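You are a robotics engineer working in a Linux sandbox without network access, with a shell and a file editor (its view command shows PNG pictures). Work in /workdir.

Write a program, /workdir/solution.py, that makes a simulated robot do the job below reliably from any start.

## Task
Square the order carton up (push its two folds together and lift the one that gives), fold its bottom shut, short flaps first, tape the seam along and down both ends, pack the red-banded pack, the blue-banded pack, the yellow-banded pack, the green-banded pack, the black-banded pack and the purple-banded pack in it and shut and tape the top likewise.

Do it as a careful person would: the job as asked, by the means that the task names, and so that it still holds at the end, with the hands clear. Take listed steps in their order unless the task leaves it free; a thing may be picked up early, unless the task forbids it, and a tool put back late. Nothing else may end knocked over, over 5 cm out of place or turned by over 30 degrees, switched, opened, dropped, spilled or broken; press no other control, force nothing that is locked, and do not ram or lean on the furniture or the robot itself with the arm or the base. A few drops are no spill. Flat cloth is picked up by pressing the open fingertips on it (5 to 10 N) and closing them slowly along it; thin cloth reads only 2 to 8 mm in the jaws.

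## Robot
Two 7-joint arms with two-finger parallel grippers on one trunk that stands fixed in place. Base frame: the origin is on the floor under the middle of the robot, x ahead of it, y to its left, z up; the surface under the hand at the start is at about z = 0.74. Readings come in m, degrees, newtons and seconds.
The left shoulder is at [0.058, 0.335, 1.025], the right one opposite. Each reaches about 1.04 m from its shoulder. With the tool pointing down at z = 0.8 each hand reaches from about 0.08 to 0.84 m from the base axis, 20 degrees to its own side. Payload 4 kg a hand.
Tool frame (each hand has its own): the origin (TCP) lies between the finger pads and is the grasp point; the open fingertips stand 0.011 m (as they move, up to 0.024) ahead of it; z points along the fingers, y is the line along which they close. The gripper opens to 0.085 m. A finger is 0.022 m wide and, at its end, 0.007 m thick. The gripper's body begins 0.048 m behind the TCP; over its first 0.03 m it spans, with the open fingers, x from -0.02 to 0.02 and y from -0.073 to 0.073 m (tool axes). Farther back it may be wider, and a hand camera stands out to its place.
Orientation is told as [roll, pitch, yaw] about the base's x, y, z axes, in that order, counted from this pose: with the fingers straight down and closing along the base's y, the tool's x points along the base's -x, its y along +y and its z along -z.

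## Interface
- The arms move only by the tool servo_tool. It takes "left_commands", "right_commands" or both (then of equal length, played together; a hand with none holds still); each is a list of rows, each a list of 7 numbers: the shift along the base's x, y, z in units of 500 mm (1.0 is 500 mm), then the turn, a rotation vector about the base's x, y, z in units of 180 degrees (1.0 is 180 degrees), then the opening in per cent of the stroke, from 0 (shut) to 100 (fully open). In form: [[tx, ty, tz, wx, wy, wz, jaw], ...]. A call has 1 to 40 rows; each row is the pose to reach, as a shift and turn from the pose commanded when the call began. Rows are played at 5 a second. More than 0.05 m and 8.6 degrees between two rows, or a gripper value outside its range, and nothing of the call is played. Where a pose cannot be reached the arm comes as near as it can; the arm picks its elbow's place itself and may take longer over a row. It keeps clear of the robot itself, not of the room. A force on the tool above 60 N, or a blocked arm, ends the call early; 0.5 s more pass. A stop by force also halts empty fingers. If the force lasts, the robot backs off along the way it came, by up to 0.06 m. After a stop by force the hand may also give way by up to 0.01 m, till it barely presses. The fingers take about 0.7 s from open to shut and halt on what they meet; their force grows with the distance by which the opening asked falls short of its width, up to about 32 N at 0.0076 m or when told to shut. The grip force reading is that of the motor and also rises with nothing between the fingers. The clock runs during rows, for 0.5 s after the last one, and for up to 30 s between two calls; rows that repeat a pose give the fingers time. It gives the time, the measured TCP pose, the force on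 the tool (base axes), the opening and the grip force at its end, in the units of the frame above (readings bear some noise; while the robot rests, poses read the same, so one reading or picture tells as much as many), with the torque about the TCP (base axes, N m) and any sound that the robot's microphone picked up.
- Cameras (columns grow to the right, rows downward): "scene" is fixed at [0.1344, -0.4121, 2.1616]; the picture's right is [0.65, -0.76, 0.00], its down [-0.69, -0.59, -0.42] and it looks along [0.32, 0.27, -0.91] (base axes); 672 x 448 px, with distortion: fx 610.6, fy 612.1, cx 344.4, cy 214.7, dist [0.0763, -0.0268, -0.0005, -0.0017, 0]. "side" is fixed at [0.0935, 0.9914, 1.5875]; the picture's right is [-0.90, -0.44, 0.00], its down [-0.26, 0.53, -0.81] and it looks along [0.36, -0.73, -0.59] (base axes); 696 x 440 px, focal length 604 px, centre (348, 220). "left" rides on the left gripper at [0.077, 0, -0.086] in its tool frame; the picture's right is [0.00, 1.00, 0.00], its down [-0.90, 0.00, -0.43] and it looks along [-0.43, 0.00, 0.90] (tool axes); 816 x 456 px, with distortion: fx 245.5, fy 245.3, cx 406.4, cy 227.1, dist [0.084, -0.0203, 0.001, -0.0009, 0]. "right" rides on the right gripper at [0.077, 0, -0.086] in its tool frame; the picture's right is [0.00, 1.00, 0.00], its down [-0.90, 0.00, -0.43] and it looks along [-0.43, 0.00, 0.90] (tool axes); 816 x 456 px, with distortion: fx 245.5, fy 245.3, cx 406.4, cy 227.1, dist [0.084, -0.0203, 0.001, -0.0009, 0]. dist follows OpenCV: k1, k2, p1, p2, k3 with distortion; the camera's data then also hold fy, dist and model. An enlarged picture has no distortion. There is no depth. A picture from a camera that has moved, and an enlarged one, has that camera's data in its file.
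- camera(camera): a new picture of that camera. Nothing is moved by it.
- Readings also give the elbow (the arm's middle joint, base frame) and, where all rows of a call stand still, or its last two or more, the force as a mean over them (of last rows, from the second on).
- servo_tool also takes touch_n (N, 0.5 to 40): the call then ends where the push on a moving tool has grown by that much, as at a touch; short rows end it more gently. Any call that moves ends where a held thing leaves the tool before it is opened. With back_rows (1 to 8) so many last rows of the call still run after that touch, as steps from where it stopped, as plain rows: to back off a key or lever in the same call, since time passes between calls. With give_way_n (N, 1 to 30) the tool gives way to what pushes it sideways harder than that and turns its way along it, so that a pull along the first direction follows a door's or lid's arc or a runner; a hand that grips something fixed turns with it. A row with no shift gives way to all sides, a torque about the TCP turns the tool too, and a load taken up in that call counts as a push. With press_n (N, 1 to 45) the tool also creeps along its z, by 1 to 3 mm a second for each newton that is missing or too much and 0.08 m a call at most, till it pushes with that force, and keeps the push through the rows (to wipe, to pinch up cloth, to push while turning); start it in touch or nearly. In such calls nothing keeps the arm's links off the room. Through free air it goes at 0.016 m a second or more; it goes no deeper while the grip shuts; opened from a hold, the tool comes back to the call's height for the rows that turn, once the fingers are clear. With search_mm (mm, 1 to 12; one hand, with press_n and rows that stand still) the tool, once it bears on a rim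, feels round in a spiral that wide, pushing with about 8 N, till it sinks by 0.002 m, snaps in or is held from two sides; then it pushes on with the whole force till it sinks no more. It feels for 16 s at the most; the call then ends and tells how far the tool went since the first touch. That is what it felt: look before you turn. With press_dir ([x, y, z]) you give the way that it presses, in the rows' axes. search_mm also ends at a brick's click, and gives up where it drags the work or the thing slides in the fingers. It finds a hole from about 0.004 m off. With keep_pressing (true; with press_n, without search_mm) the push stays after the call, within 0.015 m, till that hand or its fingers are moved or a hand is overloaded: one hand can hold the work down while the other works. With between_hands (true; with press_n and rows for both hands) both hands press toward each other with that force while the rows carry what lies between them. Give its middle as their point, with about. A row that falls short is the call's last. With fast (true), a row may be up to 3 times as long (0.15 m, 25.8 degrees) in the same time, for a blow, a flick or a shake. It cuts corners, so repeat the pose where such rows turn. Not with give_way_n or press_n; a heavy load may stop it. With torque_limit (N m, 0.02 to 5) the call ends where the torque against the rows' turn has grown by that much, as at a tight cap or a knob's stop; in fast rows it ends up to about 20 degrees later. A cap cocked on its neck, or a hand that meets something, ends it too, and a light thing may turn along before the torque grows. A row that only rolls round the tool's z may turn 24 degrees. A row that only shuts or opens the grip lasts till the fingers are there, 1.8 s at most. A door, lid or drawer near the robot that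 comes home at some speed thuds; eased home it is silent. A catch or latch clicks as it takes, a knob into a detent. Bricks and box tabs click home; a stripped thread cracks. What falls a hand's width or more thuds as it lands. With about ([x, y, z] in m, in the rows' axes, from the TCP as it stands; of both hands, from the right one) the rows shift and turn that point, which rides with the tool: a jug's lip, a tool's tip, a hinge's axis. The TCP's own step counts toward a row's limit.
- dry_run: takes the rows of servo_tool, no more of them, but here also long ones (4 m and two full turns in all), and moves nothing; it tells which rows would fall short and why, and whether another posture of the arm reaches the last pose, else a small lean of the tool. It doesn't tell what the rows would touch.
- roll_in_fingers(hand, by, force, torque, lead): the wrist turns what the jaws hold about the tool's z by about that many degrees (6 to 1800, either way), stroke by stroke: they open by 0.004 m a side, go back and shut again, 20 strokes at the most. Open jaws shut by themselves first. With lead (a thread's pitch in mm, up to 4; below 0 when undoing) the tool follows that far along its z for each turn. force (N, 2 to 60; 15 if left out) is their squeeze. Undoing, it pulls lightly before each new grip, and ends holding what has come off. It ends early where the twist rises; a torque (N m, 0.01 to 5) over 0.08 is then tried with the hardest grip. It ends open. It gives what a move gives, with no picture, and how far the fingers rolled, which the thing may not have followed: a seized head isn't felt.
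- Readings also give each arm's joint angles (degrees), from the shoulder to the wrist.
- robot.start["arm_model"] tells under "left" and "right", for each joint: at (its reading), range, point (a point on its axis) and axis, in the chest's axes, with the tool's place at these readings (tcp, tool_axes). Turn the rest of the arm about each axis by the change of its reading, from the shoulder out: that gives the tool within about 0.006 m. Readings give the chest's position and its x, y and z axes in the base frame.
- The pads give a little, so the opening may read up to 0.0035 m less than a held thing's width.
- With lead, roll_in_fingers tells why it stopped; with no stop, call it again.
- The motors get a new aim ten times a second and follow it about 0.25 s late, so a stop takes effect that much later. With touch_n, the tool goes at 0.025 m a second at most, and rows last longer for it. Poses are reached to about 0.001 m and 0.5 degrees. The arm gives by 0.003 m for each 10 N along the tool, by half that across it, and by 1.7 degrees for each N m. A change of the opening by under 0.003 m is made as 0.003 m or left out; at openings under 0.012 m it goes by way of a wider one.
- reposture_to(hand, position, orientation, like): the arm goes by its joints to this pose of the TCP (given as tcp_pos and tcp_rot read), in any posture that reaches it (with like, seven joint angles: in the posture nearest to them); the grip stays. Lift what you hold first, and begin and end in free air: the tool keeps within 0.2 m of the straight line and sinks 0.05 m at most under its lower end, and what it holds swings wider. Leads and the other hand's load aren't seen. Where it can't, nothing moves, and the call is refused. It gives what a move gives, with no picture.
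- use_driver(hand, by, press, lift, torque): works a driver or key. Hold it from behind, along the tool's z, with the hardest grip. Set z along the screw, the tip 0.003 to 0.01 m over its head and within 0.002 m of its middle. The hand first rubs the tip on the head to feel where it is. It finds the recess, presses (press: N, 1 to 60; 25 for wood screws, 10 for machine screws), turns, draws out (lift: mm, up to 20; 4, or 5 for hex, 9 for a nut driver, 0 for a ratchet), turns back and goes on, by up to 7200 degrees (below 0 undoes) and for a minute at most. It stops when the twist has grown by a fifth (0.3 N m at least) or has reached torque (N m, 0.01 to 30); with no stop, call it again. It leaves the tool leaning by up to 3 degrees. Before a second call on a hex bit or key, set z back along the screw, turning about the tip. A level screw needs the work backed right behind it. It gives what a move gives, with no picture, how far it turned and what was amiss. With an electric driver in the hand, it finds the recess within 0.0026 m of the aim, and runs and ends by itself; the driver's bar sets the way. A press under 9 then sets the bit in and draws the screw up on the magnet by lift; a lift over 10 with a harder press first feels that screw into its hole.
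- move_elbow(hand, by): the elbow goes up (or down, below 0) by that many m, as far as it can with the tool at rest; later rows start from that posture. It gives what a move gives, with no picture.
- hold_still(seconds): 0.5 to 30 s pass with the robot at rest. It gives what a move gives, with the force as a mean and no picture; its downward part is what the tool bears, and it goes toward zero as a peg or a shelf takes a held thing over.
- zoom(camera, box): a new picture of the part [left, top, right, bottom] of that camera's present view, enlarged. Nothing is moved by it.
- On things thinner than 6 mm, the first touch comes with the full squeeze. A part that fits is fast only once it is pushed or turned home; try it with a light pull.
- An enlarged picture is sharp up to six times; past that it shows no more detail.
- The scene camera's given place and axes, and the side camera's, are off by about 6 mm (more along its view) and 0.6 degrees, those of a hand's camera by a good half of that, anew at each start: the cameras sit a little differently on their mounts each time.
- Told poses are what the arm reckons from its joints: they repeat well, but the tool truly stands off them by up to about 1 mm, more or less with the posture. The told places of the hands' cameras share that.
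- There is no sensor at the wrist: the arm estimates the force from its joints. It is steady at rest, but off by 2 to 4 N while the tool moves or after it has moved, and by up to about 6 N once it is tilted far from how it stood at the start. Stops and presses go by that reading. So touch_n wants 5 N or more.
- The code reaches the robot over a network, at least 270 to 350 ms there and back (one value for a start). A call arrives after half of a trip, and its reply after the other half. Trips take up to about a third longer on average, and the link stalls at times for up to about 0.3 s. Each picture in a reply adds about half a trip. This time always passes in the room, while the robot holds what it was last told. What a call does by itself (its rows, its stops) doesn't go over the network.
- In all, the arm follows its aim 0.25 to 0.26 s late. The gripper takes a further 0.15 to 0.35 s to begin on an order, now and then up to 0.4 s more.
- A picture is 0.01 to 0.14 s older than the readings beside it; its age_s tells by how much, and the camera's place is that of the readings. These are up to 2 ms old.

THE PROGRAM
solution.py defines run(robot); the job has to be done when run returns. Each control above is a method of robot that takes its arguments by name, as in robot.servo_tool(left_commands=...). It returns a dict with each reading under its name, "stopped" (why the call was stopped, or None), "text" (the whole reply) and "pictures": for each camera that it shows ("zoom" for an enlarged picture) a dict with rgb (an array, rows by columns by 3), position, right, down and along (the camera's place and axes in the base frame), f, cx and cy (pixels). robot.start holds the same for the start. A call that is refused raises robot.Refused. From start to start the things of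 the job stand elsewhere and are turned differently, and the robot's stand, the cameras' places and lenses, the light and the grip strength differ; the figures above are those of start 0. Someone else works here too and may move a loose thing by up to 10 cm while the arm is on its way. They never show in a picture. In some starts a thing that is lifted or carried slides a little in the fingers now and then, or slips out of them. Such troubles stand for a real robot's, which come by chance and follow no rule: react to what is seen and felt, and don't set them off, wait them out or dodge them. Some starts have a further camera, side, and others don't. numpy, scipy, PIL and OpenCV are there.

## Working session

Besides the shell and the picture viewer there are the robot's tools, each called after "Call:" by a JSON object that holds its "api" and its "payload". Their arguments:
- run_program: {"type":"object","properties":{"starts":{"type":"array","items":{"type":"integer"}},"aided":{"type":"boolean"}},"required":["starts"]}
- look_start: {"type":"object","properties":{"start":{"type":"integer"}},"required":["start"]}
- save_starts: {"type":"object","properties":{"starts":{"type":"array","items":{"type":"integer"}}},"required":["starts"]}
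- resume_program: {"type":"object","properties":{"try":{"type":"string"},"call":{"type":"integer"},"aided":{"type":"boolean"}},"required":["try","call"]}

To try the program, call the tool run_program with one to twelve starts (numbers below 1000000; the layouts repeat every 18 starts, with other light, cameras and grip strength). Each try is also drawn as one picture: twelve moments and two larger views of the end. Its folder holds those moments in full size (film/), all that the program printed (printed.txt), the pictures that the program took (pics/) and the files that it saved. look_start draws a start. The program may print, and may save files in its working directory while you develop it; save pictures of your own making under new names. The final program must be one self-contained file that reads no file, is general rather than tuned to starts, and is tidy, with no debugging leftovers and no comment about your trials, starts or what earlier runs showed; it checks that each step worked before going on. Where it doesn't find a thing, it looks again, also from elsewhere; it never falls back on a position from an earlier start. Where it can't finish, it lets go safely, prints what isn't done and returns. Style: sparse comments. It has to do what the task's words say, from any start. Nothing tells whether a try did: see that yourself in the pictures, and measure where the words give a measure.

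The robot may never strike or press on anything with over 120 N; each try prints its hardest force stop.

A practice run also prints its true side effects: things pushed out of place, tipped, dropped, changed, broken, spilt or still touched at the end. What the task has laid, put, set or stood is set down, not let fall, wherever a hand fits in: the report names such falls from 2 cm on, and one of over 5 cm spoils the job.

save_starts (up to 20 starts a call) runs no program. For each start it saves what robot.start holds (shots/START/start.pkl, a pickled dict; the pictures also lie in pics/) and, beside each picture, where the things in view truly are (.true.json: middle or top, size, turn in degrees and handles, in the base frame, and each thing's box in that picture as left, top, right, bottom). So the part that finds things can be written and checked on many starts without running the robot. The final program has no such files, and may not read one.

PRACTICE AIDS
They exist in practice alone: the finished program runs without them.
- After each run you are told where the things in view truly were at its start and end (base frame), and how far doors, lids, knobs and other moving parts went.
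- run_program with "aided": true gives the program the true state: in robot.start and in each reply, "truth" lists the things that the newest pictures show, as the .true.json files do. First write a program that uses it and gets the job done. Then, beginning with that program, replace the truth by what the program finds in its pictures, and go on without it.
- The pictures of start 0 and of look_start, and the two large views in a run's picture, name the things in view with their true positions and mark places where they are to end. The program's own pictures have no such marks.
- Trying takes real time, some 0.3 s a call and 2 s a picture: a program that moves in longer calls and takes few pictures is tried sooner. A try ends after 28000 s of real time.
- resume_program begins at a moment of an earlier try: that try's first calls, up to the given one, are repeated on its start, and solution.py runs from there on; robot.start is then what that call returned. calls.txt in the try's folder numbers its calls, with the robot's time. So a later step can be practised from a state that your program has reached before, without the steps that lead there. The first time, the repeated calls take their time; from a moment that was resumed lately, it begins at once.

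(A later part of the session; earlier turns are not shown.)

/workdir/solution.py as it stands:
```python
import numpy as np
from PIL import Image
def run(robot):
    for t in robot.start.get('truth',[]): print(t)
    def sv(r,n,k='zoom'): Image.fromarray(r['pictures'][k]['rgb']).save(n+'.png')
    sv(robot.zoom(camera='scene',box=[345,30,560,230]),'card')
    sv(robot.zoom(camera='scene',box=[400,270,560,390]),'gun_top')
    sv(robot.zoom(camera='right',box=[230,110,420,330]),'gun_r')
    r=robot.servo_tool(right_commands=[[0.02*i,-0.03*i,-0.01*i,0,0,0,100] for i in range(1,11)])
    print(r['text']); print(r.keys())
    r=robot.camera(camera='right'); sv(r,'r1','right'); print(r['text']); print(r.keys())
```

Call:
{"api": "run_program", "payload": {"starts": [0], "aided": true}}

```text
start 0: the program ran to its end; ended at 6 s after 5 calls; force stops 0; side effects: none; picture: runs/002_start0/film.png
truly, at the start (base frame, m): order carton middle [0.595, 0.02, 0.742], turned -90.0 degrees; red-banded pack middle [0.457, 0.276, 0.765], turned 0.0 degrees; order carton inside top [0.533, 0.02, 0.833], turned -90.0 degrees; blue-banded pack middle [0.542, 0.276, 0.765], turned 0.0 degrees; yellow-banded pack middle [0.627, 0.276, 0.765], turned 0.0 degrees; green-banded pack middle [0.712, 0.276, 0.765], turned 0.0 degrees; black-banded pack middle [0.515, -0.51, 0.765], turned 90.0 degrees; purple-banded pack middle [0.725, -0.51, 0.765], turned 90.0 degrees; order carton back bottom flap middle [0.481, -0.16, 0.752], turned to 0.0 degrees (shut 90.0, open 0.0); order carton back wall middle [0.595, -0.16, 0.752], turned to 178.0 degrees (shut 90.0, open 0.0); red tape gun middle [0.594, -0.374, 0.769], turned 0.0 degrees; order carton left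 bottom flap middle [0.485, 0.04, 0.749], turned to 0.0 degrees (shut 90.0, open 0.0); order carton left wall middle [0.595, 0.04, 0.749], turned to 2.0 degrees (shut 90.0, open 0.0); order carton front bottom flap middle [0.481, 0.02, 0.742], turned to 0.0 degrees (shut 90.0, open 0.0); order carton back top flap middle [0.709, -0.16, 0.752], turned to 0.0 degrees (shut 90.0, open 0.0); order carton left top flap middle [0.705, 0.04, 0.749], turned to 0.0 degrees (shut 90.0, open 0.0)
truly, at the end (base frame, m): order carton middle [0.595, 0.02, 0.742], turned -90.0 degrees; red-banded pack middle [0.457, 0.276, 0.765], turned 0.0 degrees; order carton inside top [0.533, 0.02, 0.833], turned -90.0 degrees; blue-banded pack middle [0.542, 0.276, 0.765], turned 0.0 degrees; yellow-banded pack middle [0.627, 0.276, 0.765], turned 0.0 degrees; green-banded pack middle [0.712, 0.276, 0.765], turned 0.0 degrees; black-banded pack middle [0.515, -0.51, 0.765], turned 90.0 degrees; purple-banded pack middle [0.725, -0.51, 0.765], turned 90.0 degrees; red tape gun middle [0.594, -0.374, 0.769], turned 0.0 degrees; order carton right wall middle [0.595, -0.18, 0.745], turned to 2.0 degrees (shut 90.0, open 0.0); order carton back wall middle [0.595, -0.16, 0.752], turned to 178.0 degrees (shut 90.0, open 0.0); order carton left bottom flap middle [0.485, 0.04, 0.749], turned to 0.0 degrees (shut 90.0, open 0.0); order carton right bottom flap middle [0.485, -0.18, 0.745], turned to -0.0 degrees (shut 90.0, open 0.0); order carton right top flap middle [0.705, -0.18, 0.745], turned to -0.0 degrees (shut 90.0, open 0.0); order carton left wall middle [0.595, 0.04, 0.749], turned to 2.0 degrees (shut 90.0, open 0.0); order carton back bottom flap middle [0.481, -0.16, 0.752],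 turned to 0.0 degrees (shut 90.0, open 0.0)
truly, parts that move: order carton back bottom flap turns from 90 (shut) to 0 (open) degrees: 0 at the start, 0 to 0 on the way, 0 at the end; order carton back wall turns from 90 (shut) to 0 (open) degrees: 178 at the start, 178 to 178 on the way, 178 at the end; order carton left bottom flap turns from 90 (shut) to 0 (open) degrees: 0 at the start, 0 to 0 on the way, 0 at the end; order carton left wall turns from 90 (shut) to 0 (open) degrees: 2 at the start, 2 to 2 on the way, 2 at the end; order carton front bottom flap turns from 90 (shut) to 0 (open) degrees: 0 at the start, 0 to 0 on the way, 0 at the end; order carton back top flap turns from 90 (shut) to 0 (open) degrees: 0 at the start, 0 to 0 on the way, 0 at the end; order carton left top flap turns from 90 (shut) to 0 (open) degrees: 0 at the start, 0 to 0 on the way, 0 at the end; order carton right top flap turns from 90 (shut) to 0 (open) degrees: -0 at the start, -0 to -0 on the way, -0 at the end
me': 'red tape gun', 'centre': [0.594, -0.374, 0.769], 'size': [0.307, 0.125, 0.058], 'yaw': 0.0, 'tilt': 0, 'foot_top_z': [0.74, 0.798], 'handles': [[0.5, -0.392, 0.769]]}
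{'name': 'order carton left bottom flap', 'centre': [0.485, 0.04, 0.749], 'handles': [[0.448, 0.011, 0.75]], 'moves': 'turns', 'axis': [0.0, -1.0, 0.03], 'pivot': [0.531, 0.04, 0.749], 'now': 0.0, 'shut_open': [90.0, 0.0]}
{'name': 'order carton left wall', 'centre': [0.595, 0.04, 0.749], 'moves': 'turns', 'axis': [-1.0, 0.0, 0.0], 'pivot': [0.595, -0.05, 0.75], 'now': 2.0, 'shut_open': [90.0, 0.0]}
{'name': 'order carton front bottom flap', 'centre': [0.481, 0.02, 0.742], 'handles': [[0.444, 0.056, 0.742]], 'moves': 'turns', 'axis': [0.0, 1.0, 0.0], 'pivot': [0.527, 0.02, 0.742], 'now': 0.0, 'shut_open': [90.0, 0.0]}
{'name': 'order carton back top flap', 'centre': [0.709, -0.16, 0.752], 'handles': [[0.746, -0.16, 0.752]], 'moves': 'turns', 'axis': [0.0, 1.0, 0.0], 'pivot': [0.663, -0.16, 0.752], 'now': 0.0, 'shut_open': [90.0, 0.0]}
{'name': 'order carton left top flap', 'centre': [0.705, 0.04, 0.749], 'handles': [[0.742, 0.04, 0.749]], 'moves': 'turns', 'axis': [0.0, 1.0, -0.03], 'pivot': [0.659, 0.04, 0.749], 'now': 0.0, 'shut_open': [90.0, 0.0]}
t: 4.9
left_tcp_pos: [0.4987, 0.2151, 1.0282]
left_tcp_rot: [-0.1, 0.0, 0.0]
left_ft_force: [-0.2, 0.2, 0.2]
left_torque: [0.0, 0.01, 0.06]
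left_gripper_width: 0.0852
left_gripper_force: 0.1
left_joint angles: [-17.8, 29.3, -52.2, 82.7, 23.1, 79.1, 144.8]
left_elbow: [0.2501, 0.3989, 1.3941]
right_tcp_pos: [0.588, -0.3893, 0.9835]
right_tcp_rot: [0.2, 0.1, 0.1]
right_ft_force: [-0.4, 0.6, -0.2]
right_torque: [-0.24, 0.14, 0.07]
right_gripper_width: 0.0852
right_gripper_force: 0.1
right_joint angles: [-35.4, 46.2, -61.9, 71.2, 39.5, 84.3, 158.5]
right_elbow: [0.2988, -0.5111, 1.3201]
right joints allow a turn about the tool's z of: [360.0, -30.0]
chest position: [0.0001, 0.0001, 1.0247]
chest axes: [[1.0, 0.0, 0.0], [0.0, 1.0, 0.0], [0.0, 0.0, 1.0]]
dict_keys(['stopped', 'text', 't', 'left_tcp_pos', 'left_tcp_rot', 'left_ft_force', 'left_torque', 'left_gripper_width', 'left_gripper_force', 'left_joint angles', 'left_elbow', 'right_tcp_pos', 'right_tcp_rot', 'right_ft_force', 'right_torque', 'right_gripper_width', 'right_gripper_force', 'right_joint angles', 'right_elbow', "right joints allow a turn about the tool's z of", 'chest position', 'chest axes', 'truth', 'pictures'])
taken
dict_keys(['stopped', 'text', 'taken', 'truth', 'pictures'])
```

```bash
cd /workdir; ls -R runs | head -40; cat runs/002_start0/calls.txt; python3 -c "
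from PIL import Image
for n in ['card','gun_top','gun_r','r1']: print(Image.open(f'runs/002_start0/{n}.png').size)"
```

```text
runs:
002_start0

runs/002_start0:
calls.txt
card.png
film
film.png
gun_r.png
gun_top.png
pics
printed.txt
r1.png
solution.py

runs/002_start0/film:
00_0s.png
01_0s.png
02_0s.png
03_5s.png
04_5s.png
05_5s.png
06_5s.png
07_5s.png
08_5s.png
09_6s.png
10_6s.png
11_6s.png

runs/002_start0/pics:
000_left.json
000_left.png
000_right.json
000_right.png
000_scene.json
000_scene.png
000_side.json
000_side.png
001_zoom.json
001_zoom.png
1 0.2 s zoom
2 0.9 s zoom
3 1.6 s zoom
4 4.9 s servo_tool
5 5.2 s camera
(672, 448)
(672, 448)
(816, 453)
(816, 456)
```

View /workdir/runs/002_start0/card.png

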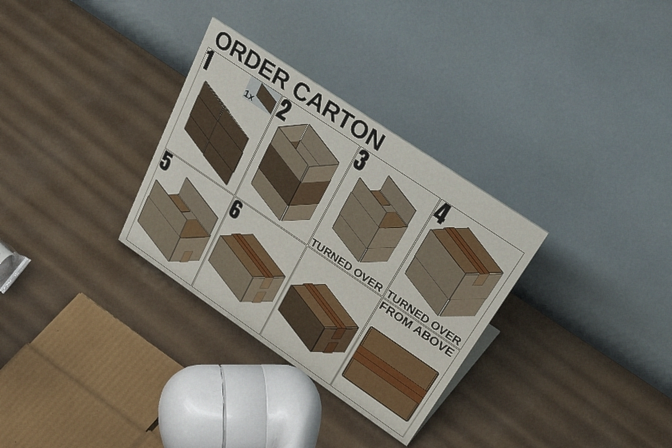

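View /workdir/runs/002_start0/gun_top.png

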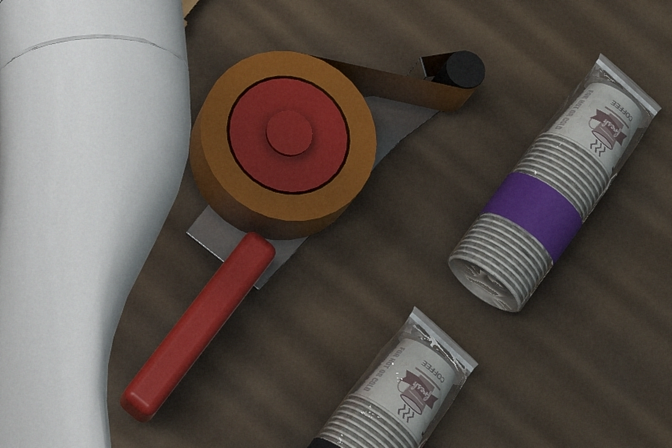

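View /workdir/runs/002_start0/r1.png

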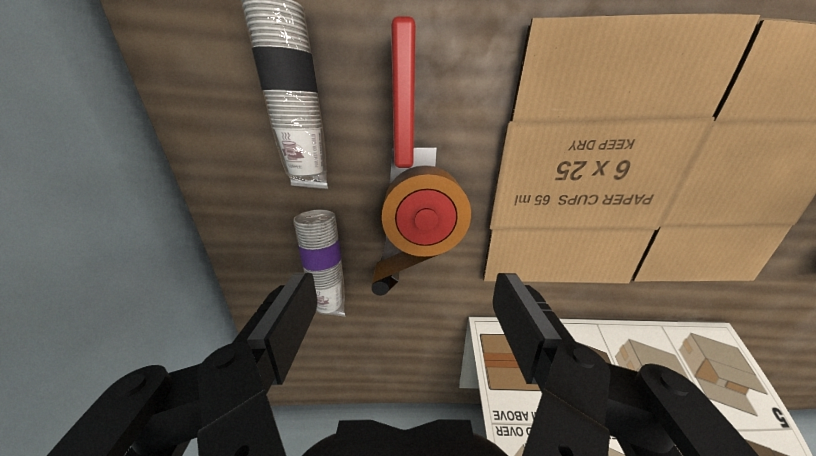

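```bash
cd /workdir; mkdir -p dev; cat > dev/lib0.py <<'E'
import numpy as np, cv2, json
from PIL import Image
from scipy.spatial.transform import Rotation as Rot
np.set_printoptions(precision=4, suppress=True, linewidth=200)
DOWN = np.diag([-1.0, 1.0, -1.0])
X, Y, Z = np.eye(3)
def V(*a): return np.array(a, float)
def unit(v): v=np.asarray(v,float); return v/np.linalg.norm(v)
def rot(ax, deg): return Rot.from_rotvec(unit(ax)*np.radians(deg)).as_matrix()
def rvec(R): return Rot.from_matrix(R).as_rotvec()
def frame(z, y):
    z=unit(z); y=unit(np.asarray(y,float)-z*np.dot(y,z)); return np.column_stack([np.cross(y,z),y,z])
class Bot:
    def __init__(s, robot):
        s.r=robot; s.truth={}
        st=robot.start
        if 'left_tcp_pos' not in st: st=robot.hold_still(seconds=0.5)
        s.take(st)
        s.cmd={h:s.pose(h) for h in ('left','right')}
        s.jaw={h:min(100,st[h+'_gripper_width']/0.085*100) if st[h+'_gripper_force']<8 else 0 for h in ('left','right')}
    def take(s,r):
        if 'left_tcp_pos' in r: s.last=r
        for t in r.get('truth',[]) or []: s.truth[t['name']]=t
        return r
    def pose(s,h):
        return np.array(s.last[h+'_tcp_pos']), Rot.from_euler('xyz',s.last[h+'_tcp_rot'],degrees=True).as_matrix()@DOWN
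    def force(s,h): return np.array(s.last[h+'_ft_force'])
    def go(s, left=None, right=None, v=0.2, w=40, hold=0, **kw):
        W={h:(x if isinstance(x,list) else [x]) for h,x in (('left',left),('right',right)) if x is not None}
        n=max(map(len,W.values()))
        cur={h:(*s.cmd[h],s.jaw[h]) for h in W}
        rows={h:[] for h in W}
        for i in range(n):
            tg={}
            for h in W:
                x=tuple(W[h][i]) if i<len(W[h]) else ()
                x=x+(None,)*(3-len(x))
                tg[h]=tuple(c if a is None else a for a,c in zip(x,cur[h]))
            k=max(1,*[int(np.ceil(max(np.linalg.norm(tg[h][0]-cur[h][0])/(v/5), np.degrees(np.linalg.norm(rvec(tg[h][1]@cur[h][1].T)))/(w/5))-1e-6)) for h in W])
            for h in W:
                p0,R0,j0=cur[h]; p1,R1,j1=tg[h]; rv=rvec(R1@R0.T)
                for a in np.arange(1,k+1)/k:
                    rows[h].append((p0+a*(p1-p0),Rot.from_rotvec(a*rv).as_matrix()@R0,j1))
            cur=tg
        for h in W: rows[h]+= [rows[h][-1]]*hold
        N=len(next(iter(rows.values())))
        for i in range(0,N,40):
            a={h+'_commands':[[*map(float,(p-s.cmd[h][0])/0.5),*map(float,rvec(R@s.cmd[h][1].T)/np.pi),float(j)] for p,R,j in rows[h][i:i+40]] for h in W}
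            r=s.take(s.r.servo_tool(**a,**kw))
            for h in W:
                p,R,j=rows[h][i:i+40][-1]; s.jaw[h]=j; s.cmd[h]=(p,R)
                pm,Rm=s.pose(h)
                e=np.linalg.norm(pm-p); ea=np.degrees(np.linalg.norm(rvec(Rm@R.T)))
                if r['stopped'] or e>0.004+0.0004*np.linalg.norm(s.force(h)) or ea>3+2*np.linalg.norm(r[h+'_torque']):
                    print('  !resync',h,round(e,4),round(ea,1),r['stopped']); s.cmd[h]=(pm,Rm)
            ex=[l for l in r['text'].split('\n') if not l.startswith(('t:','left_','right_','chest','truth')) and 'joints allow' not in l]
            if ex: print('  text:',ex)
            if r['stopped']: break
        return r
    def show(s,tag,hands=('left','right')):
        print(tag,'t',s.last['t'],*[f"| {h[0]} p{s.pose(h)[0]} F{s.last[h+'_ft_force']} w{s.last[h+'_gripper_width']}" for h in hands])
    def save(s,r,k,name):
        p=r['pictures'][k]; Image.fromarray(p['rgb']).save(name+'.png')
        json.dump({a:(b.tolist() if hasattr(b,'tolist') else b) for a,b in p.items() if a!='rgb'},open(name+'.json','w'))
        return p
    def pic(s,cam,name): return s.save(s.take(s.r.camera(camera=cam)),cam,name)
    def zoom(s,cam,box,name): return s.save(s.take(s.r.zoom(camera=cam,box=[int(b) for b in box])),'zoom',name)
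    def zoom_at(s,cam,P,half,name):
        c=s.take(s.r.camera(camera=cam))['pictures'][cam] if cam in('left','right') or not hasattr(s,'c_'+cam) else getattr(s,'c_'+cam)
        setattr(s,'c_'+cam,c)
        u=project(c,[P])[0]; d=np.dot(P-c['position'],c['along']); r=c['f']*half/d
        H,Wd=c['rgb'].shape[:2]
        return s.zoom(cam,[max(0,u[0]-r*1.5),max(0,u[1]-r),min(Wd,u[0]+r*1.5),min(H,u[1]+r)],name)
    def carton(s,tag=''):
        T=s.truth; c=T.get('order carton',{})
        print('  C',tag,c.get('centre'),c.get('yaw'),c.get('tilt'),{''.join(w[0] for w in k.split()[2:]):v['now'] for k,v in sorted(T.items()) if 'now' in v and 'carton' in k})
def project(c,P):
    P=np.asarray(P,float).reshape(-1,3)-np.asarray(c['position'])
    z=P@np.asarray(c['along']); x=P@np.asarray(c['right'])/z; y=P@np.asarray(c['down'])/z
    if c.get('dist') is not None:
        k1,k2,p1,p2,k3=c['dist']; r2=x*x+y*y; g=1+k1*r2+k2*r2*r2+k3*r2**3
        x,y=x*g+2*p1*x*y+p2*(r2+2*x*x),y*g+p1*(r2+2*y*y)+2*p2*x*y
    return np.column_stack([c['f']*x+c['cx'],c.get('fy',c['f'])*y+c['cy']])
def cam_pose(target, look, dist, right):
    """tool pose so that the hand camera looks at target along look"""
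    a=unit(look); r=unit(right-a*np.dot(right,a)); d=np.cross(a,r)
    C=np.column_stack([V(0,1,0),V(-0.9022,0,-0.4313),V(-0.4313,0,0.9022)])
    R=np.column_stack([r,d,a])@C.T
    R=Rot.from_matrix(R).as_matrix()
    return target-a*dist-R@V(0.077,0,-0.086),R
E
cat > mk <<'E'
#!/bin/bash
# usage: ./mk < experiment
cat /workdir/dev/lib0.py - > /workdir/solution.py; python3 -m py_compile /workdir/solution.py
E
chmod +x mk
cat > mont.py <<'E'
import sys,glob
from PIL import Image,ImageDraw
# mont.py run cols width names...
run=sys.argv[1]
run=sorted(glob.glob('/workdir/runs/*'))[-1] if run=='-' else glob.glob(f'/workdir/runs/{run}*')[0]
cols=int(sys.argv[2]); w=int(sys.argv[3])
fs=[f for n in sys.argv[4:] for f in sorted(glob.glob(f'{run}/{n}.png'))]
ims=[Image.open(f).convert('RGB') for f in fs]
h=max(int(w*i.size[1]/i.size[0]) for i in ims)
W=Image.new('RGB',(w*cols,h*((len(ims)+cols-1)//cols)))
for k,(f,i) in enumerate(zip(fs,ims)):
    i=i.resize((w,int(w*i.size[1]/i.size[0])),Image.LANCZOS); ImageDraw.Draw(i).text((3,3),f.split('/')[-1][:-4],fill=(255,255,0))
    W.paste(i,((k%cols)*w,(k//cols)*h))
W.save('/workdir/pics/m.png'); print(run,W.size)
E
./mk <<'E'
def run(robot):
    b=Bot(robot)
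    nose=V(0.725,-0.405,0.78)
    b.go(left=(V(0.5,0.4,1.1),DOWN),right=cam_pose(V(0.62,-0.385,0.77),-Z,0.3,Y))
    b.zoom_at('right',V(0.60,-0.385,0.77),0.17,'a0')
    b.go(right=cam_pose(nose,-Z,0.17,Y)); b.show('top')
    b.zoom_at('right',nose,0.05,'a1')
    b.go(right=cam_pose(nose,V(0,-1,-1),0.18,-X*-1)); b.show('fromleft')
    b.zoom_at('right',nose,0.05,'a2')
    b.zoom_at('side',b.pose('right')[0]+V(0,0.05,0.1),0.2,'g1')
    b.go(right=cam_pose(nose,-Z,0.22,Y))
    b.go(right=cam_pose(nose,V(1,0.6,-1),0.2,V(-0.6,1,0))); b.show('fromright')
    b.zoom_at('right',nose,0.05,'a3')
    b.go(right=(V(0.5,-0.4,1.1),DOWN),left=cam_pose(V(0.85,-0.07,0.86),V(1,0,-0.7),0.35,Y)); b.show('card')
    b.pic('left','card')
    b.zoom_at('left',V(0.85,-0.07,0.86),0.17,'card2')
    b.zoom_at('side',b.pose('left')[0]+V(0,0.0,0.1),0.2,'g2')
E
```

```text
(no output)
```

Call:
{"api": "run_program", "payload": {"starts": [0], "aided": true}}

```text
start 0: the program ran to its end; ended at 27 s after 20 calls; force stops 0; side effects: none; picture: runs/003_start0/film.png
truly, at the start (base frame, m): order carton middle [0.595, 0.02, 0.742], turned -90.0 degrees; red-banded pack middle [0.457, 0.276, 0.765], turned 0.0 degrees; order carton inside top [0.533, 0.02, 0.833], turned -90.0 degrees; blue-banded pack middle [0.542, 0.276, 0.765], turned 0.0 degrees; yellow-banded pack middle [0.627, 0.276, 0.765], turned 0.0 degrees; green-banded pack middle [0.712, 0.276, 0.765], turned 0.0 degrees; black-banded pack middle [0.515, -0.51, 0.765], turned 90.0 degrees; purple-banded pack middle [0.725, -0.51, 0.765], turned 90.0 degrees; order carton back bottom flap middle [0.481, -0.16, 0.752], turned to 0.0 degrees (shut 90.0, open 0.0); order carton back wall middle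 [0.595, -0.16, 0.752], turned to 178.0 degrees (shut 90.0, open 0.0); red tape gun middle [0.594, -0.374, 0.769], turned 0.0 degrees; order carton left bottom flap middle [0.485, 0.04, 0.749], turned to 0.0 degrees (shut 90.0, open 0.0); order carton left wall middle [0.595, 0.04, 0.749], turned to 2.0 degrees (shut 90.0, open 0.0); order carton front bottom flap middle [0.481, 0.02, 0.742], turned to 0.0 degrees (shut 90.0, open 0.0); order carton back top flap middle [0.709, -0.16, 0.752], turned to 0.0 degrees (shut 90.0, open 0.0); order carton left top flap middle [0.705, 0.04, 0.749], turned to 0.0 degrees (shut 90.0, open 0.0)
truly, at the end (base frame, m): order carton middle [0.595, 0.02, 0.742], turned -90.0 degrees; red-banded pack middle [0.457, 0.276, 0.765], turned 0.0 degrees; order carton inside top [0.533, 0.02, 0.833], turned -90.0 degrees; blue-banded pack middle [0.542, 0.276, 0.765], turned 0.0 degrees; yellow-banded pack middle [0.627, 0.276, 0.765], turned 0.0 degrees; green-banded pack middle [0.712, 0.276, 0.765], turned 0.0 degrees; black-banded pack middle [0.515, -0.51, 0.765], turned 90.0 degrees; purple-banded pack middle [0.725, -0.51, 0.765], turned 90.0 degrees; order carton back top flap middle [0.709, -0.16, 0.752], turned to 0.0 degrees (shut 90.0, open 0.0); order carton back wall middle [0.595, -0.16, 0.752], turned to 178.0 degrees (shut 90.0, open 0.0); order carton left top flap middle [0.705, 0.04, 0.749], turned to 0.0 degrees (shut 90.0, open 0.0); order carton front top flap middle [0.709, 0.02, 0.742], turned to 0.0 degrees (shut 90.0, open 0.0); order carton right top flap middle [0.705, -0.18, 0.745], turned to -0.0 degrees (shut 90.0, open 0.0); order carton left wall middle [0.595, 0.04, 0.749], turned to 2.0 degrees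 (shut 90.0, open 0.0); order carton right wall middle [0.595, -0.18, 0.745], turned to 2.0 degrees (shut 90.0, open 0.0); carton leaflet middle [0.934, -0.07, 0.873], turned -90.0 degrees
truly, parts that move: order carton back bottom flap turns from 90 (shut) to 0 (open) degrees: 0 at the start, 0 to 0 on the way, 0 at the end; order carton back wall turns from 90 (shut) to 0 (open) degrees: 178 at the start, 178 to 178 on the way, 178 at the end; order carton left bottom flap turns from 90 (shut) to 0 (open) degrees: 0 at the start, 0 to 0 on the way, 0 at the end; order carton left wall turns from 90 (shut) to 0 (open) degrees: 2 at the start, 2 to 2 on the way, 2 at the end; order carton front bottom flap turns from 90 (shut) to 0 (open) degrees: 0 at the start, 0 to 0 on the way, 0 at the end; order carton back top flap turns from 90 (shut) to 0 (open) degrees: 0 at the start, 0 to 0 on the way, 0 at the end; order carton left top flap turns from 90 (shut) to 0 (open) degrees: 0 at the start, 0 to 0 on the way, 0 at the end; order carton right wall turns from 90 (shut) to 0 (open) degrees: 2 at the start, 2 to 2 on the way, 2 at the end
  !resync right 0.0369 4.5 None
  text: ['right hand out of reach, approached as far as the arm can: row 6 (row 6: joint 6, 7 at its end (1 is at the shoulder); short by 0.037 m and 4.0 degrees)']
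  !resync right 0.182 4.5 None
  text: ['right hand out of reach, approached as far as the arm can: row 1 (row 1: joint 6, 7 at its end (1 is at the shoulder); short by 0.029 m and 1.0 degrees)']
top t 5.6 | l p[0.4998 0.3998 1.1003] F[1.3, -0.2, -0.1] w0.0852 | r p[ 0.6305 -0.3636  0.9629] F[-0.5, 0.0, -0.9] w0.0852
fromleft t 10.4 | l p[0.4996 0.3997 1.1003] F[0.8, -1.2, 1.1] w0.0852 | r p[ 0.7249 -0.3793  0.8518] F[-0.1, 0.0, 1.7] w0.0852
  !resync right 0.0307 53.3 None
  text: ['right hand out of reach, approached as far as the arm can: row 7 (row 7: joint 4 at its end (1 is at the shoulder); short by 0.006 m and 8.0 degrees)']
  !resync right 0.0061 4.3 stopped in row 11 (right hand): the arm was blocked; the commanded pose is now the measured one
  text: ['the right upper arm leant on something, up to 27 N', 'stops so far: 1', 'stopped in row 11 (right hand): the arm was blocked; the commanded pose is now the measured one']
fromright t 19.2 | l p[0.5002 0.3988 1.1001] F[0.7, -1.8, -0.4] w0.0852 | r p[ 0.686  -0.423   0.8631] F[0.2, 1.2, 0.8] w0.0852
  text: ['the right upper arm leant on something, up to 16 N', 'stops so far: 1']
card t 24.4 | l p[ 0.6727 -0.0715  1.024 ] F[0.7, -1.2, -2.2] w0.0852 | r p[ 0.5003 -0.4018  1.1002] F[-0.6, 0.8, -0.4] w0.0852
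```

```bash
cd /workdir; python3 mont.py - 2 816 a0 a1 a2 a3 card2 g1
```

```text
/workdir/runs/003_start0 (1632, 1545)
```

View /workdir/pics/m.png

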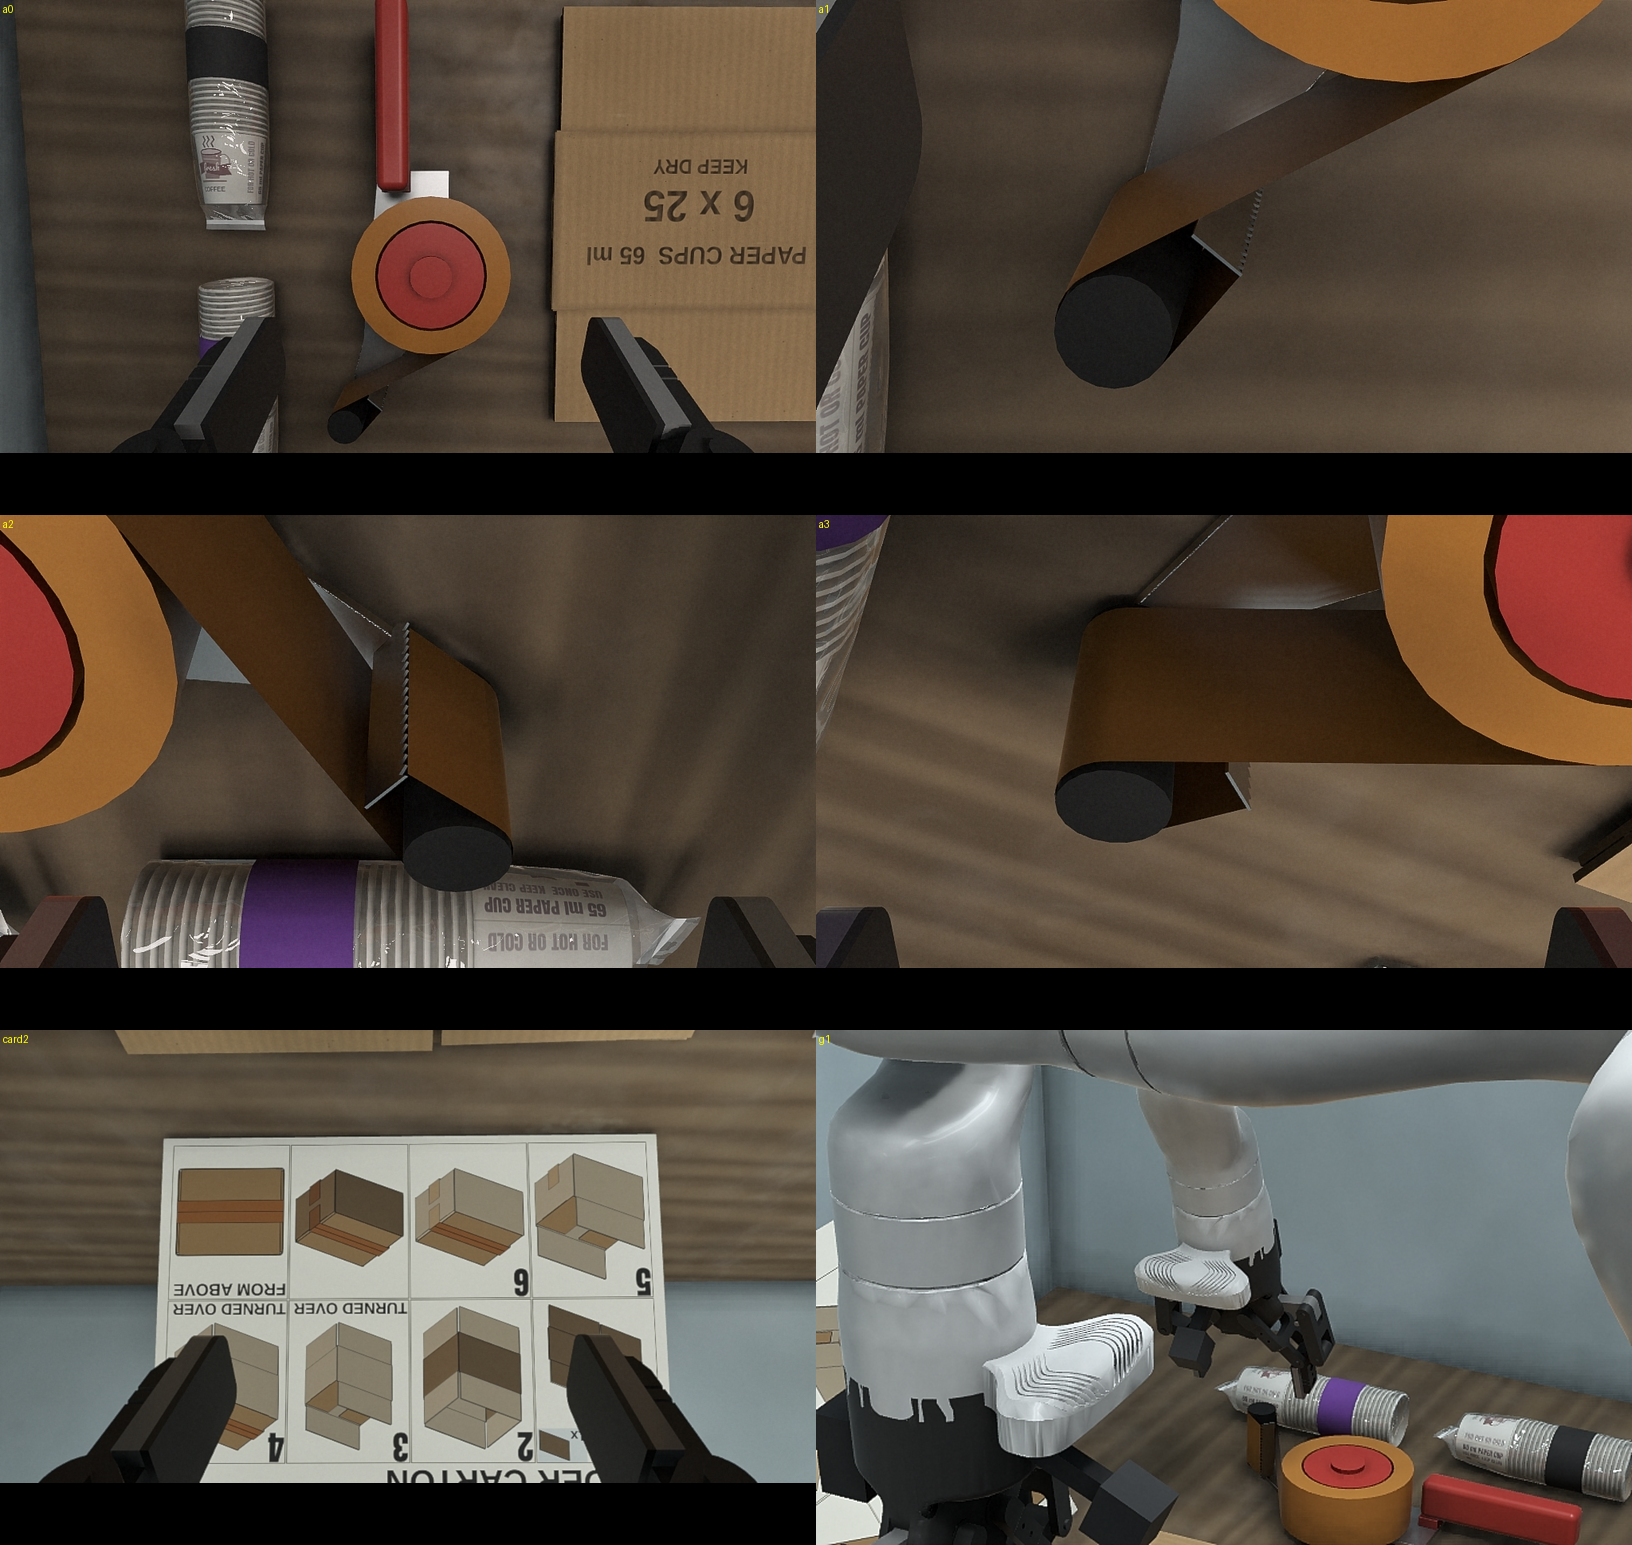

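```bash
cd /workdir; cat > dev/geo.py <<'E'
import json,numpy as np,cv2
np.set_printoptions(precision=4,suppress=True,linewidth=200)
def cam(f): return {k:(np.array(v) if isinstance(v,list) else v) for k,v in json.load(open(f+'.json')).items()}
def ray(c,u):
    K=np.array([[c['f'],0,c['cx']],[0,c.get('fy',c['f']),c['cy']],[0,0,1]])
    x,y=cv2.undistortPoints(np.array([[u]],float),K,np.array(c.get('dist',np.zeros(5)),float))[0,0]
    d=c['right']*x+c['down']*y+c['along']; return d/np.linalg.norm(d)
def atz(c,u,z): d=ray(c,u); return c['position']+d*(z-c['position'][2])/d[2]
def tri(*cu):
    A=np.zeros((3,3));b=np.zeros(3)
    for c,u in cu:
        d=ray(c,u);M=np.eye(3)-np.outer(d,d);A+=M;b+=M@c['position']
    return np.linalg.solve(A,b)
E
cd dev; python3 -c "
from geo import *
r='../runs/003_start0/'
a0,a1,a2,a3=[cam(r+'a%d'%i) for i in range(4)]
print('roller top',tri((a0,(345,427)),(a1,(1114-816,329)),(a2,(458,858-515)),(a3,(1114-816,804-515))))
print('blade tip top',tri((a1,(1241-816,274)),(a2,(408,774-515)),(a3,(1249-816,808-515))))
print('blade root top',tri((a1,(1193-816,236)),(a2,(366,807-515)),(a3,(1227-816,773-515))))
print('roller d',atz(a1,(1055-816,329),0.795),atz(a1,(1173-816,329),0.795))
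print('roll',[atz(a0,u,0.793) for u in [(351,276),(511,276),(431,197),(431,354),(378,276),(484,276)]])
print('handle',[atz(a0,u,0.783) for u in [(377,190),(405,190),(376,0),(404,0)]])
print('plate',[atz(a0,u,0.743) for u in [(449,171),(376,190),(357,370)]])
r1=cam('../runs/002_start0/pics/000_right')
print(a0)
"; python3 -c "
from PIL import Image
a=Image.open('/workdir/runs/003_start0/g2.png');b=Image.open('/workdir/runs/003_start0/film.png');print(a.size,b.size)"
```

```text
roller top [ 0.7367 -0.4254  0.797 ]
blade tip top [ 0.7254 -0.3993  0.7958]
blade root top [ 0.7168 -0.4089  0.7965]
roller d [ 0.7381 -0.4384  0.795 ] [ 0.7382 -0.4142  0.795 ]
roll [array([ 0.6326, -0.4205,  0.793 ]), array([ 0.6326, -0.311 ,  0.793 ]), array([ 0.5788, -0.3657,  0.793 ]), array([ 0.6873, -0.3659,  0.793 ]), array([ 0.6326, -0.4021,  0.793 ]), array([ 0.6326, -0.3295,  0.793 ])]
handle [array([ 0.5737, -0.4035,  0.783 ]), array([ 0.5737, -0.3839,  0.783 ]), array([ 0.4464, -0.4027,  0.783 ]), array([ 0.4464, -0.3838,  0.783 ])]
plate [array([ 0.5572, -0.3519,  0.743 ]), array([ 0.5721, -0.4097,  0.743 ]), array([ 0.7185, -0.427 ,  0.743 ])]
{'position': array([ 0.5855, -0.3631,  1.0782]), 'right': array([0.0006, 1.    , 0.0015]), 'down': array([ 0.997 , -0.0007,  0.0773]), 'along': array([ 0.0773,  0.0014, -0.997 ]), 'f': 420.7, 'cx': 435.5, 'cy': 239.6, 'age_s': 0.038}
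(696, 440) (1280, 1000)
```

View /workdir/runs/003_start0/film.png

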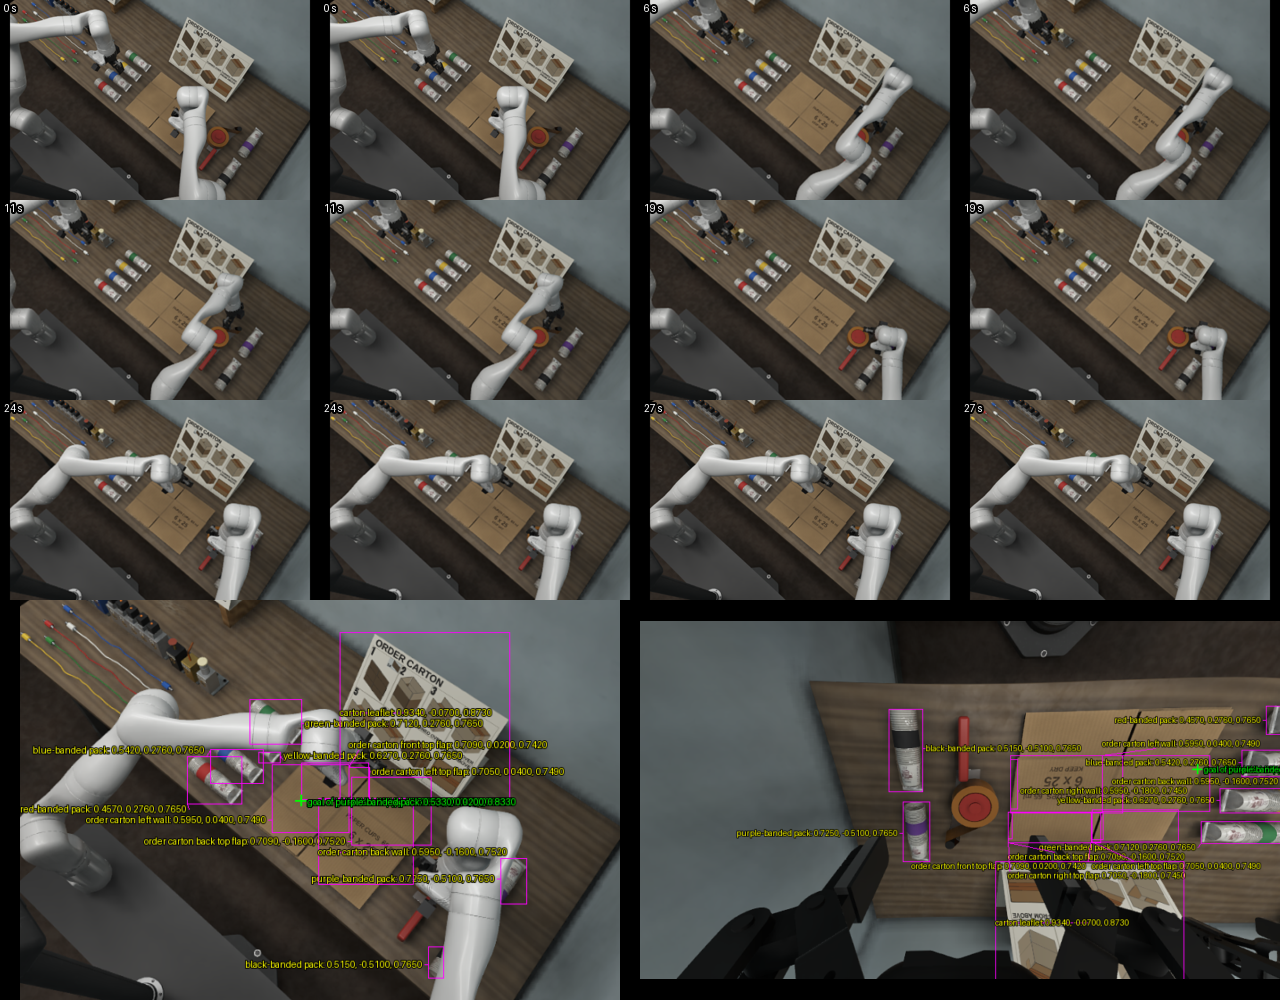

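```bash
cd /workdir; python3 - <<'E'
import pickle
am=pickle.load(open('/workdir/shots/0/start.pkl','rb'))['arm_model']
open('/workdir/dev/lib0.py','a').write('AM='+repr(am)+'''
CHEST=V(0,0,1.0247)
def fk(h,q):
    m=AM[h]; R=np.eye(3); t=CHEST.copy(); P=[];A=[]
    for p,a,q0,qi in zip(m['point'],m['axis'],m['at'],q):
        p=np.array(p); P.append(R@p+t); A.append(R@unit(a)); Ri=rot(a,qi-q0); t=t+R@(p-Ri@p); R=R@Ri
    return R@np.array(m['tcp'])+t, R@np.array(m['tool_axes']).T, np.array(P), np.array(A)
def elbow_at(h,p,R,sw):
    sg=1 if h=='left' else -1
    S=V(0.058,0.335*sg,1.025); Wr=p-0.3095*R[:,2]; d=np.linalg.norm(Wr-S); u=(Wr-S)/d
    a=(0.4208**2-0.3143**2+d*d)/(2*d); r=np.sqrt(max(0.4208**2-a*a,1e-6))
    up=unit(Z-u*u[2]); out=np.cross(up,u)*sg
    return S+a*u+r*(np.cos(np.radians(sw))*up+np.sin(np.radians(sw))*out)
def ik(h,p,R,q,sw=20,n=30):
    q=np.array(q,float); E=elbow_at(h,p,R,sw)
    for _ in range(n):
        pt,Rt,P,A=fk(h,q)
        J=np.vstack([np.cross(A,pt-P).T,0.3*A.T,0.1*(np.cross(A,P[3]-P)*(np.arange(7)<3)[:,None]).T])
        e=np.r_[p-pt,0.3*rvec(R@Rt.T),0.1*(E-P[3])]
        dq=np.linalg.solve(J.T@J+1e-5*np.eye(7),J.T@e); q+=np.degrees(dq*min(1,0.3/max(abs(dq).max(),1e-9)))
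        if abs(dq).max()<1e-3: break
    return q,np.linalg.norm(e[:6])
def swing_path(h,q,p0,R0,p1,R1):
    z0,z1=R0[:,2],R1[:,2]; c=np.cross(z0,z1); ang=np.degrees(np.arctan2(np.linalg.norm(c),z0@z1))
    if ang<1e-3: c=X
    th=np.degrees(rvec((rot(c,ang)@R0).T@R1)[2]); best=None
    for t in (th,th-360*np.sign(th)):
        path=[(p0+a*(p1-p0),rot(c,a*ang)@R0@rot(Z,a*t)) for a in np.arange(1,9)/8]
        qq=q; worst=0
        for p,R in path: qq,_=ik(h,p,R,qq,n=8); worst=max(worst,abs(qq[6]))
        if best is None or worst<best[0]: best=(worst,path)
        if worst<172: break
    return best[1]
def transit(s,left=None,right=None,**kw):
    a={}
    for h,x in (('left',left),('right',right)):
        if x is not None: a[h]=[(p,R,x[2] if len(x)>2 else None) for p,R in swing_path(h,s.last[h+'_joint angles'],*s.cmd[h],x[0],x[1])]
    return s.go(**a,**kw)
Bot.transit=transit
def hand(z,cam):
    """fingers along z, camera towards cam"""
    z=unit(z); x=unit(np.asarray(cam,float)-z*np.dot(cam,z)); return np.column_stack([x,np.cross(z,x),z])
''')
E
./mk <<'E'
def run(robot):
    b=Bot(robot)
    RL=hand(V(0,-0.15,-1),Y); RR=hand(V(0,0.6,-1),-Y)
    b.transit(left=(V(0.595,0.16,0.95),RL,80),right=(V(0.595,-0.295,0.95),RR,80))
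    print(b.last['text'])
    b.go(left=(V(0.595,0.16,0.76),RL,80),right=(V(0.595,-0.30,0.85),RR,80))
    b.show('down')
    b.zoom_at('side',V(0.595,0.14,0.78),0.08,'s0')
    b.zoom_at('left',V(0.595,0.13,0.745),0.04,'s1')
    b.zoom_at('right',V(0.53,-0.27,0.745),0.04,'s2')
    b.zoom_at('side',V(0.595,-0.27,0.8),0.12,'s3')
E
```

```text
(no output)
```

Call:
{"api": "run_program", "payload": {"starts": [0], "aided": true}}

```text
start 0: the program ran to its end; ended at 15 s after 9 calls; force stops 0; side effects: none; picture: runs/004_start0/film.png
truly, at the start (base frame, m): order carton middle [0.595, 0.02, 0.742], turned -90.0 degrees; red-banded pack middle [0.457, 0.276, 0.765], turned 0.0 degrees; order carton inside top [0.533, 0.02, 0.833], turned -90.0 degrees; blue-banded pack middle [0.542, 0.276, 0.765], turned 0.0 degrees; yellow-banded pack middle [0.627, 0.276, 0.765], turned 0.0 degrees; green-banded pack middle [0.712, 0.276, 0.765], turned 0.0 degrees; black-banded pack middle [0.515, -0.51, 0.765], turned 90.0 degrees; purple-banded pack middle [0.725, -0.51, 0.765], turned 90.0 degrees; order carton back bottom flap middle [0.481, -0.16, 0.752], turned to 0.0 degrees (shut 90.0, open 0.0); order carton back wall middle [0.595, -0.16, 0.752], turned to 178.0 degrees (shut 90.0, open 0.0); red tape gun middle [0.594, -0.374, 0.769], turned 0.0 degrees; order carton left bottom flap middle [0.485, 0.04, 0.749], turned to 0.0 degrees (shut 90.0, open 0.0); order carton left wall middle [0.595, 0.04, 0.749], turned to 2.0 degrees (shut 90.0, open 0.0); order carton front bottom flap middle [0.481, 0.02, 0.742], turned to 0.0 degrees (shut 90.0, open 0.0); order carton back top flap middle [0.709, -0.16, 0.752], turned to 0.0 degrees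 (shut 90.0, open 0.0); order carton left top flap middle [0.705, 0.04, 0.749], turned to 0.0 degrees (shut 90.0, open 0.0)
truly, at the end (base frame, m): order carton middle [0.595, 0.02, 0.742], turned -90.0 degrees; red-banded pack middle [0.457, 0.276, 0.765], turned 0.0 degrees; order carton inside top [0.533, 0.02, 0.833], turned -90.0 degrees; blue-banded pack middle [0.542, 0.276, 0.765], turned 0.0 degrees; yellow-banded pack middle [0.627, 0.276, 0.765], turned 0.0 degrees; green-banded pack middle [0.712, 0.276, 0.765], turned 0.0 degrees; black-banded pack middle [0.515, -0.51, 0.765], turned 90.0 degrees; purple-banded pack middle [0.725, -0.51, 0.765], turned 90.0 degrees; red tape gun middle [0.594, -0.374, 0.769], turned 0.0 degrees; order carton left wall middle [0.595, 0.04, 0.749], turned to 2.0 degrees (shut 90.0, open 0.0); order carton right wall middle [0.595, -0.18, 0.745], turned to 2.0 degrees (shut 90.0, open 0.0); order carton left bottom flap middle [0.485, 0.04, 0.749], turned to 0.0 degrees (shut 90.0, open 0.0); order carton left top flap middle [0.705, 0.04, 0.749], turned to 0.0 degrees (shut 90.0, open 0.0); order carton back wall middle [0.595, -0.16, 0.752], turned to 178.0 degrees (shut 90.0, open 0.0); order carton front bottom flap middle [0.481, 0.02, 0.742], turned to 0.0 degrees (shut 90.0, open 0.0); order carton front top flap middle [0.709, 0.02, 0.742], turned to 0.0 degrees (shut 90.0, open 0.0)
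truly, parts that move: order carton back bottom flap turns from 90 (shut) to 0 (open) degrees: 0 at the start, 0 to 0 on the way, 0 at the end; order carton back wall turns from 90 (shut) to 0 (open) degrees: 178 at the start, 178 to 178 on the way, 178 at the end; order carton left bottom flap turns from 90 (shut) to 0 (open) degrees: 0 at the start, 0 to 0 on the way, 0 at the end; order carton left wall turns from 90 (shut) to 0 (open) degrees: 2 at the start, 2 to 2 on the way, 2 at the end; order carton front bottom flap turns from 90 (shut) to 0 (open) degrees: 0 at the start, 0 to 0 on the way, 0 at the end; order carton back top flap turns from 90 (shut) to 0 (open) degrees: 0 at the start, 0 to 0 on the way, 0 at the end; order carton left top flap turns from 90 (shut) to 0 (open) degrees: 0 at the start, 0 to 0 on the way, 0 at the end; order carton front top flap turns from 90 (shut) to 0 (open) degrees: 0 at the start, 0 to 0 on the way, 0 at the end
t: 8.8
left_tcp_pos: [0.5959, 0.1594, 0.9496]
left_tcp_rot: [-0.2, -8.4, -90.1]
left_ft_force: [3.2, 0.1, 1.5]
left_torque: [0.05, 0.62, 0.01]
left_gripper_width: 0.0684
left_gripper_force: 0.0
left_joint angles: [20.1, 37.4, 13.1, 72.4, -17.3, 70.6, -93.9]
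left_elbow: [0.3029, 0.2468, 1.358]
right_tcp_pos: [0.595, -0.2952, 0.9498]
right_tcp_rot: [-0.1, -31.1, 90.1]
right_ft_force: [-0.6, 1.6, -0.1]
right_torque: [-0.29, 0.1, 0.24]
right_gripper_width: 0.0684
right_gripper_force: 0.0
right_joint angles: [-16.1, 39.4, -5.1, 76.3, -28.4, 73.5, -67.5]
right_elbow: [0.3152, -0.4092, 1.35]
left joints allow a turn about the tool's z of: [320.0, -100.0]
right joints allow a turn about the tool's z of: [120.0, -300.0]
chest position: [0.0001, 0.0001, 1.0247]
chest axes: [[1.0, 0.0, 0.0], [0.0, 1.0, 0.0], [0.0, 0.0, 1.0]]
down t 10.7 | l p[0.5951 0.1594 0.7599] F[2.8, 0.4, -1.0] w0.0684 | r p[ 0.5947 -0.3001  0.85  ] F[0.3, 0.8, 1.6] w0.0684
```

```bash
cd /workdir; python3 mont.py - 2 700 's?'
```

```text
/workdir/runs/004_start0 (1400, 884)
```

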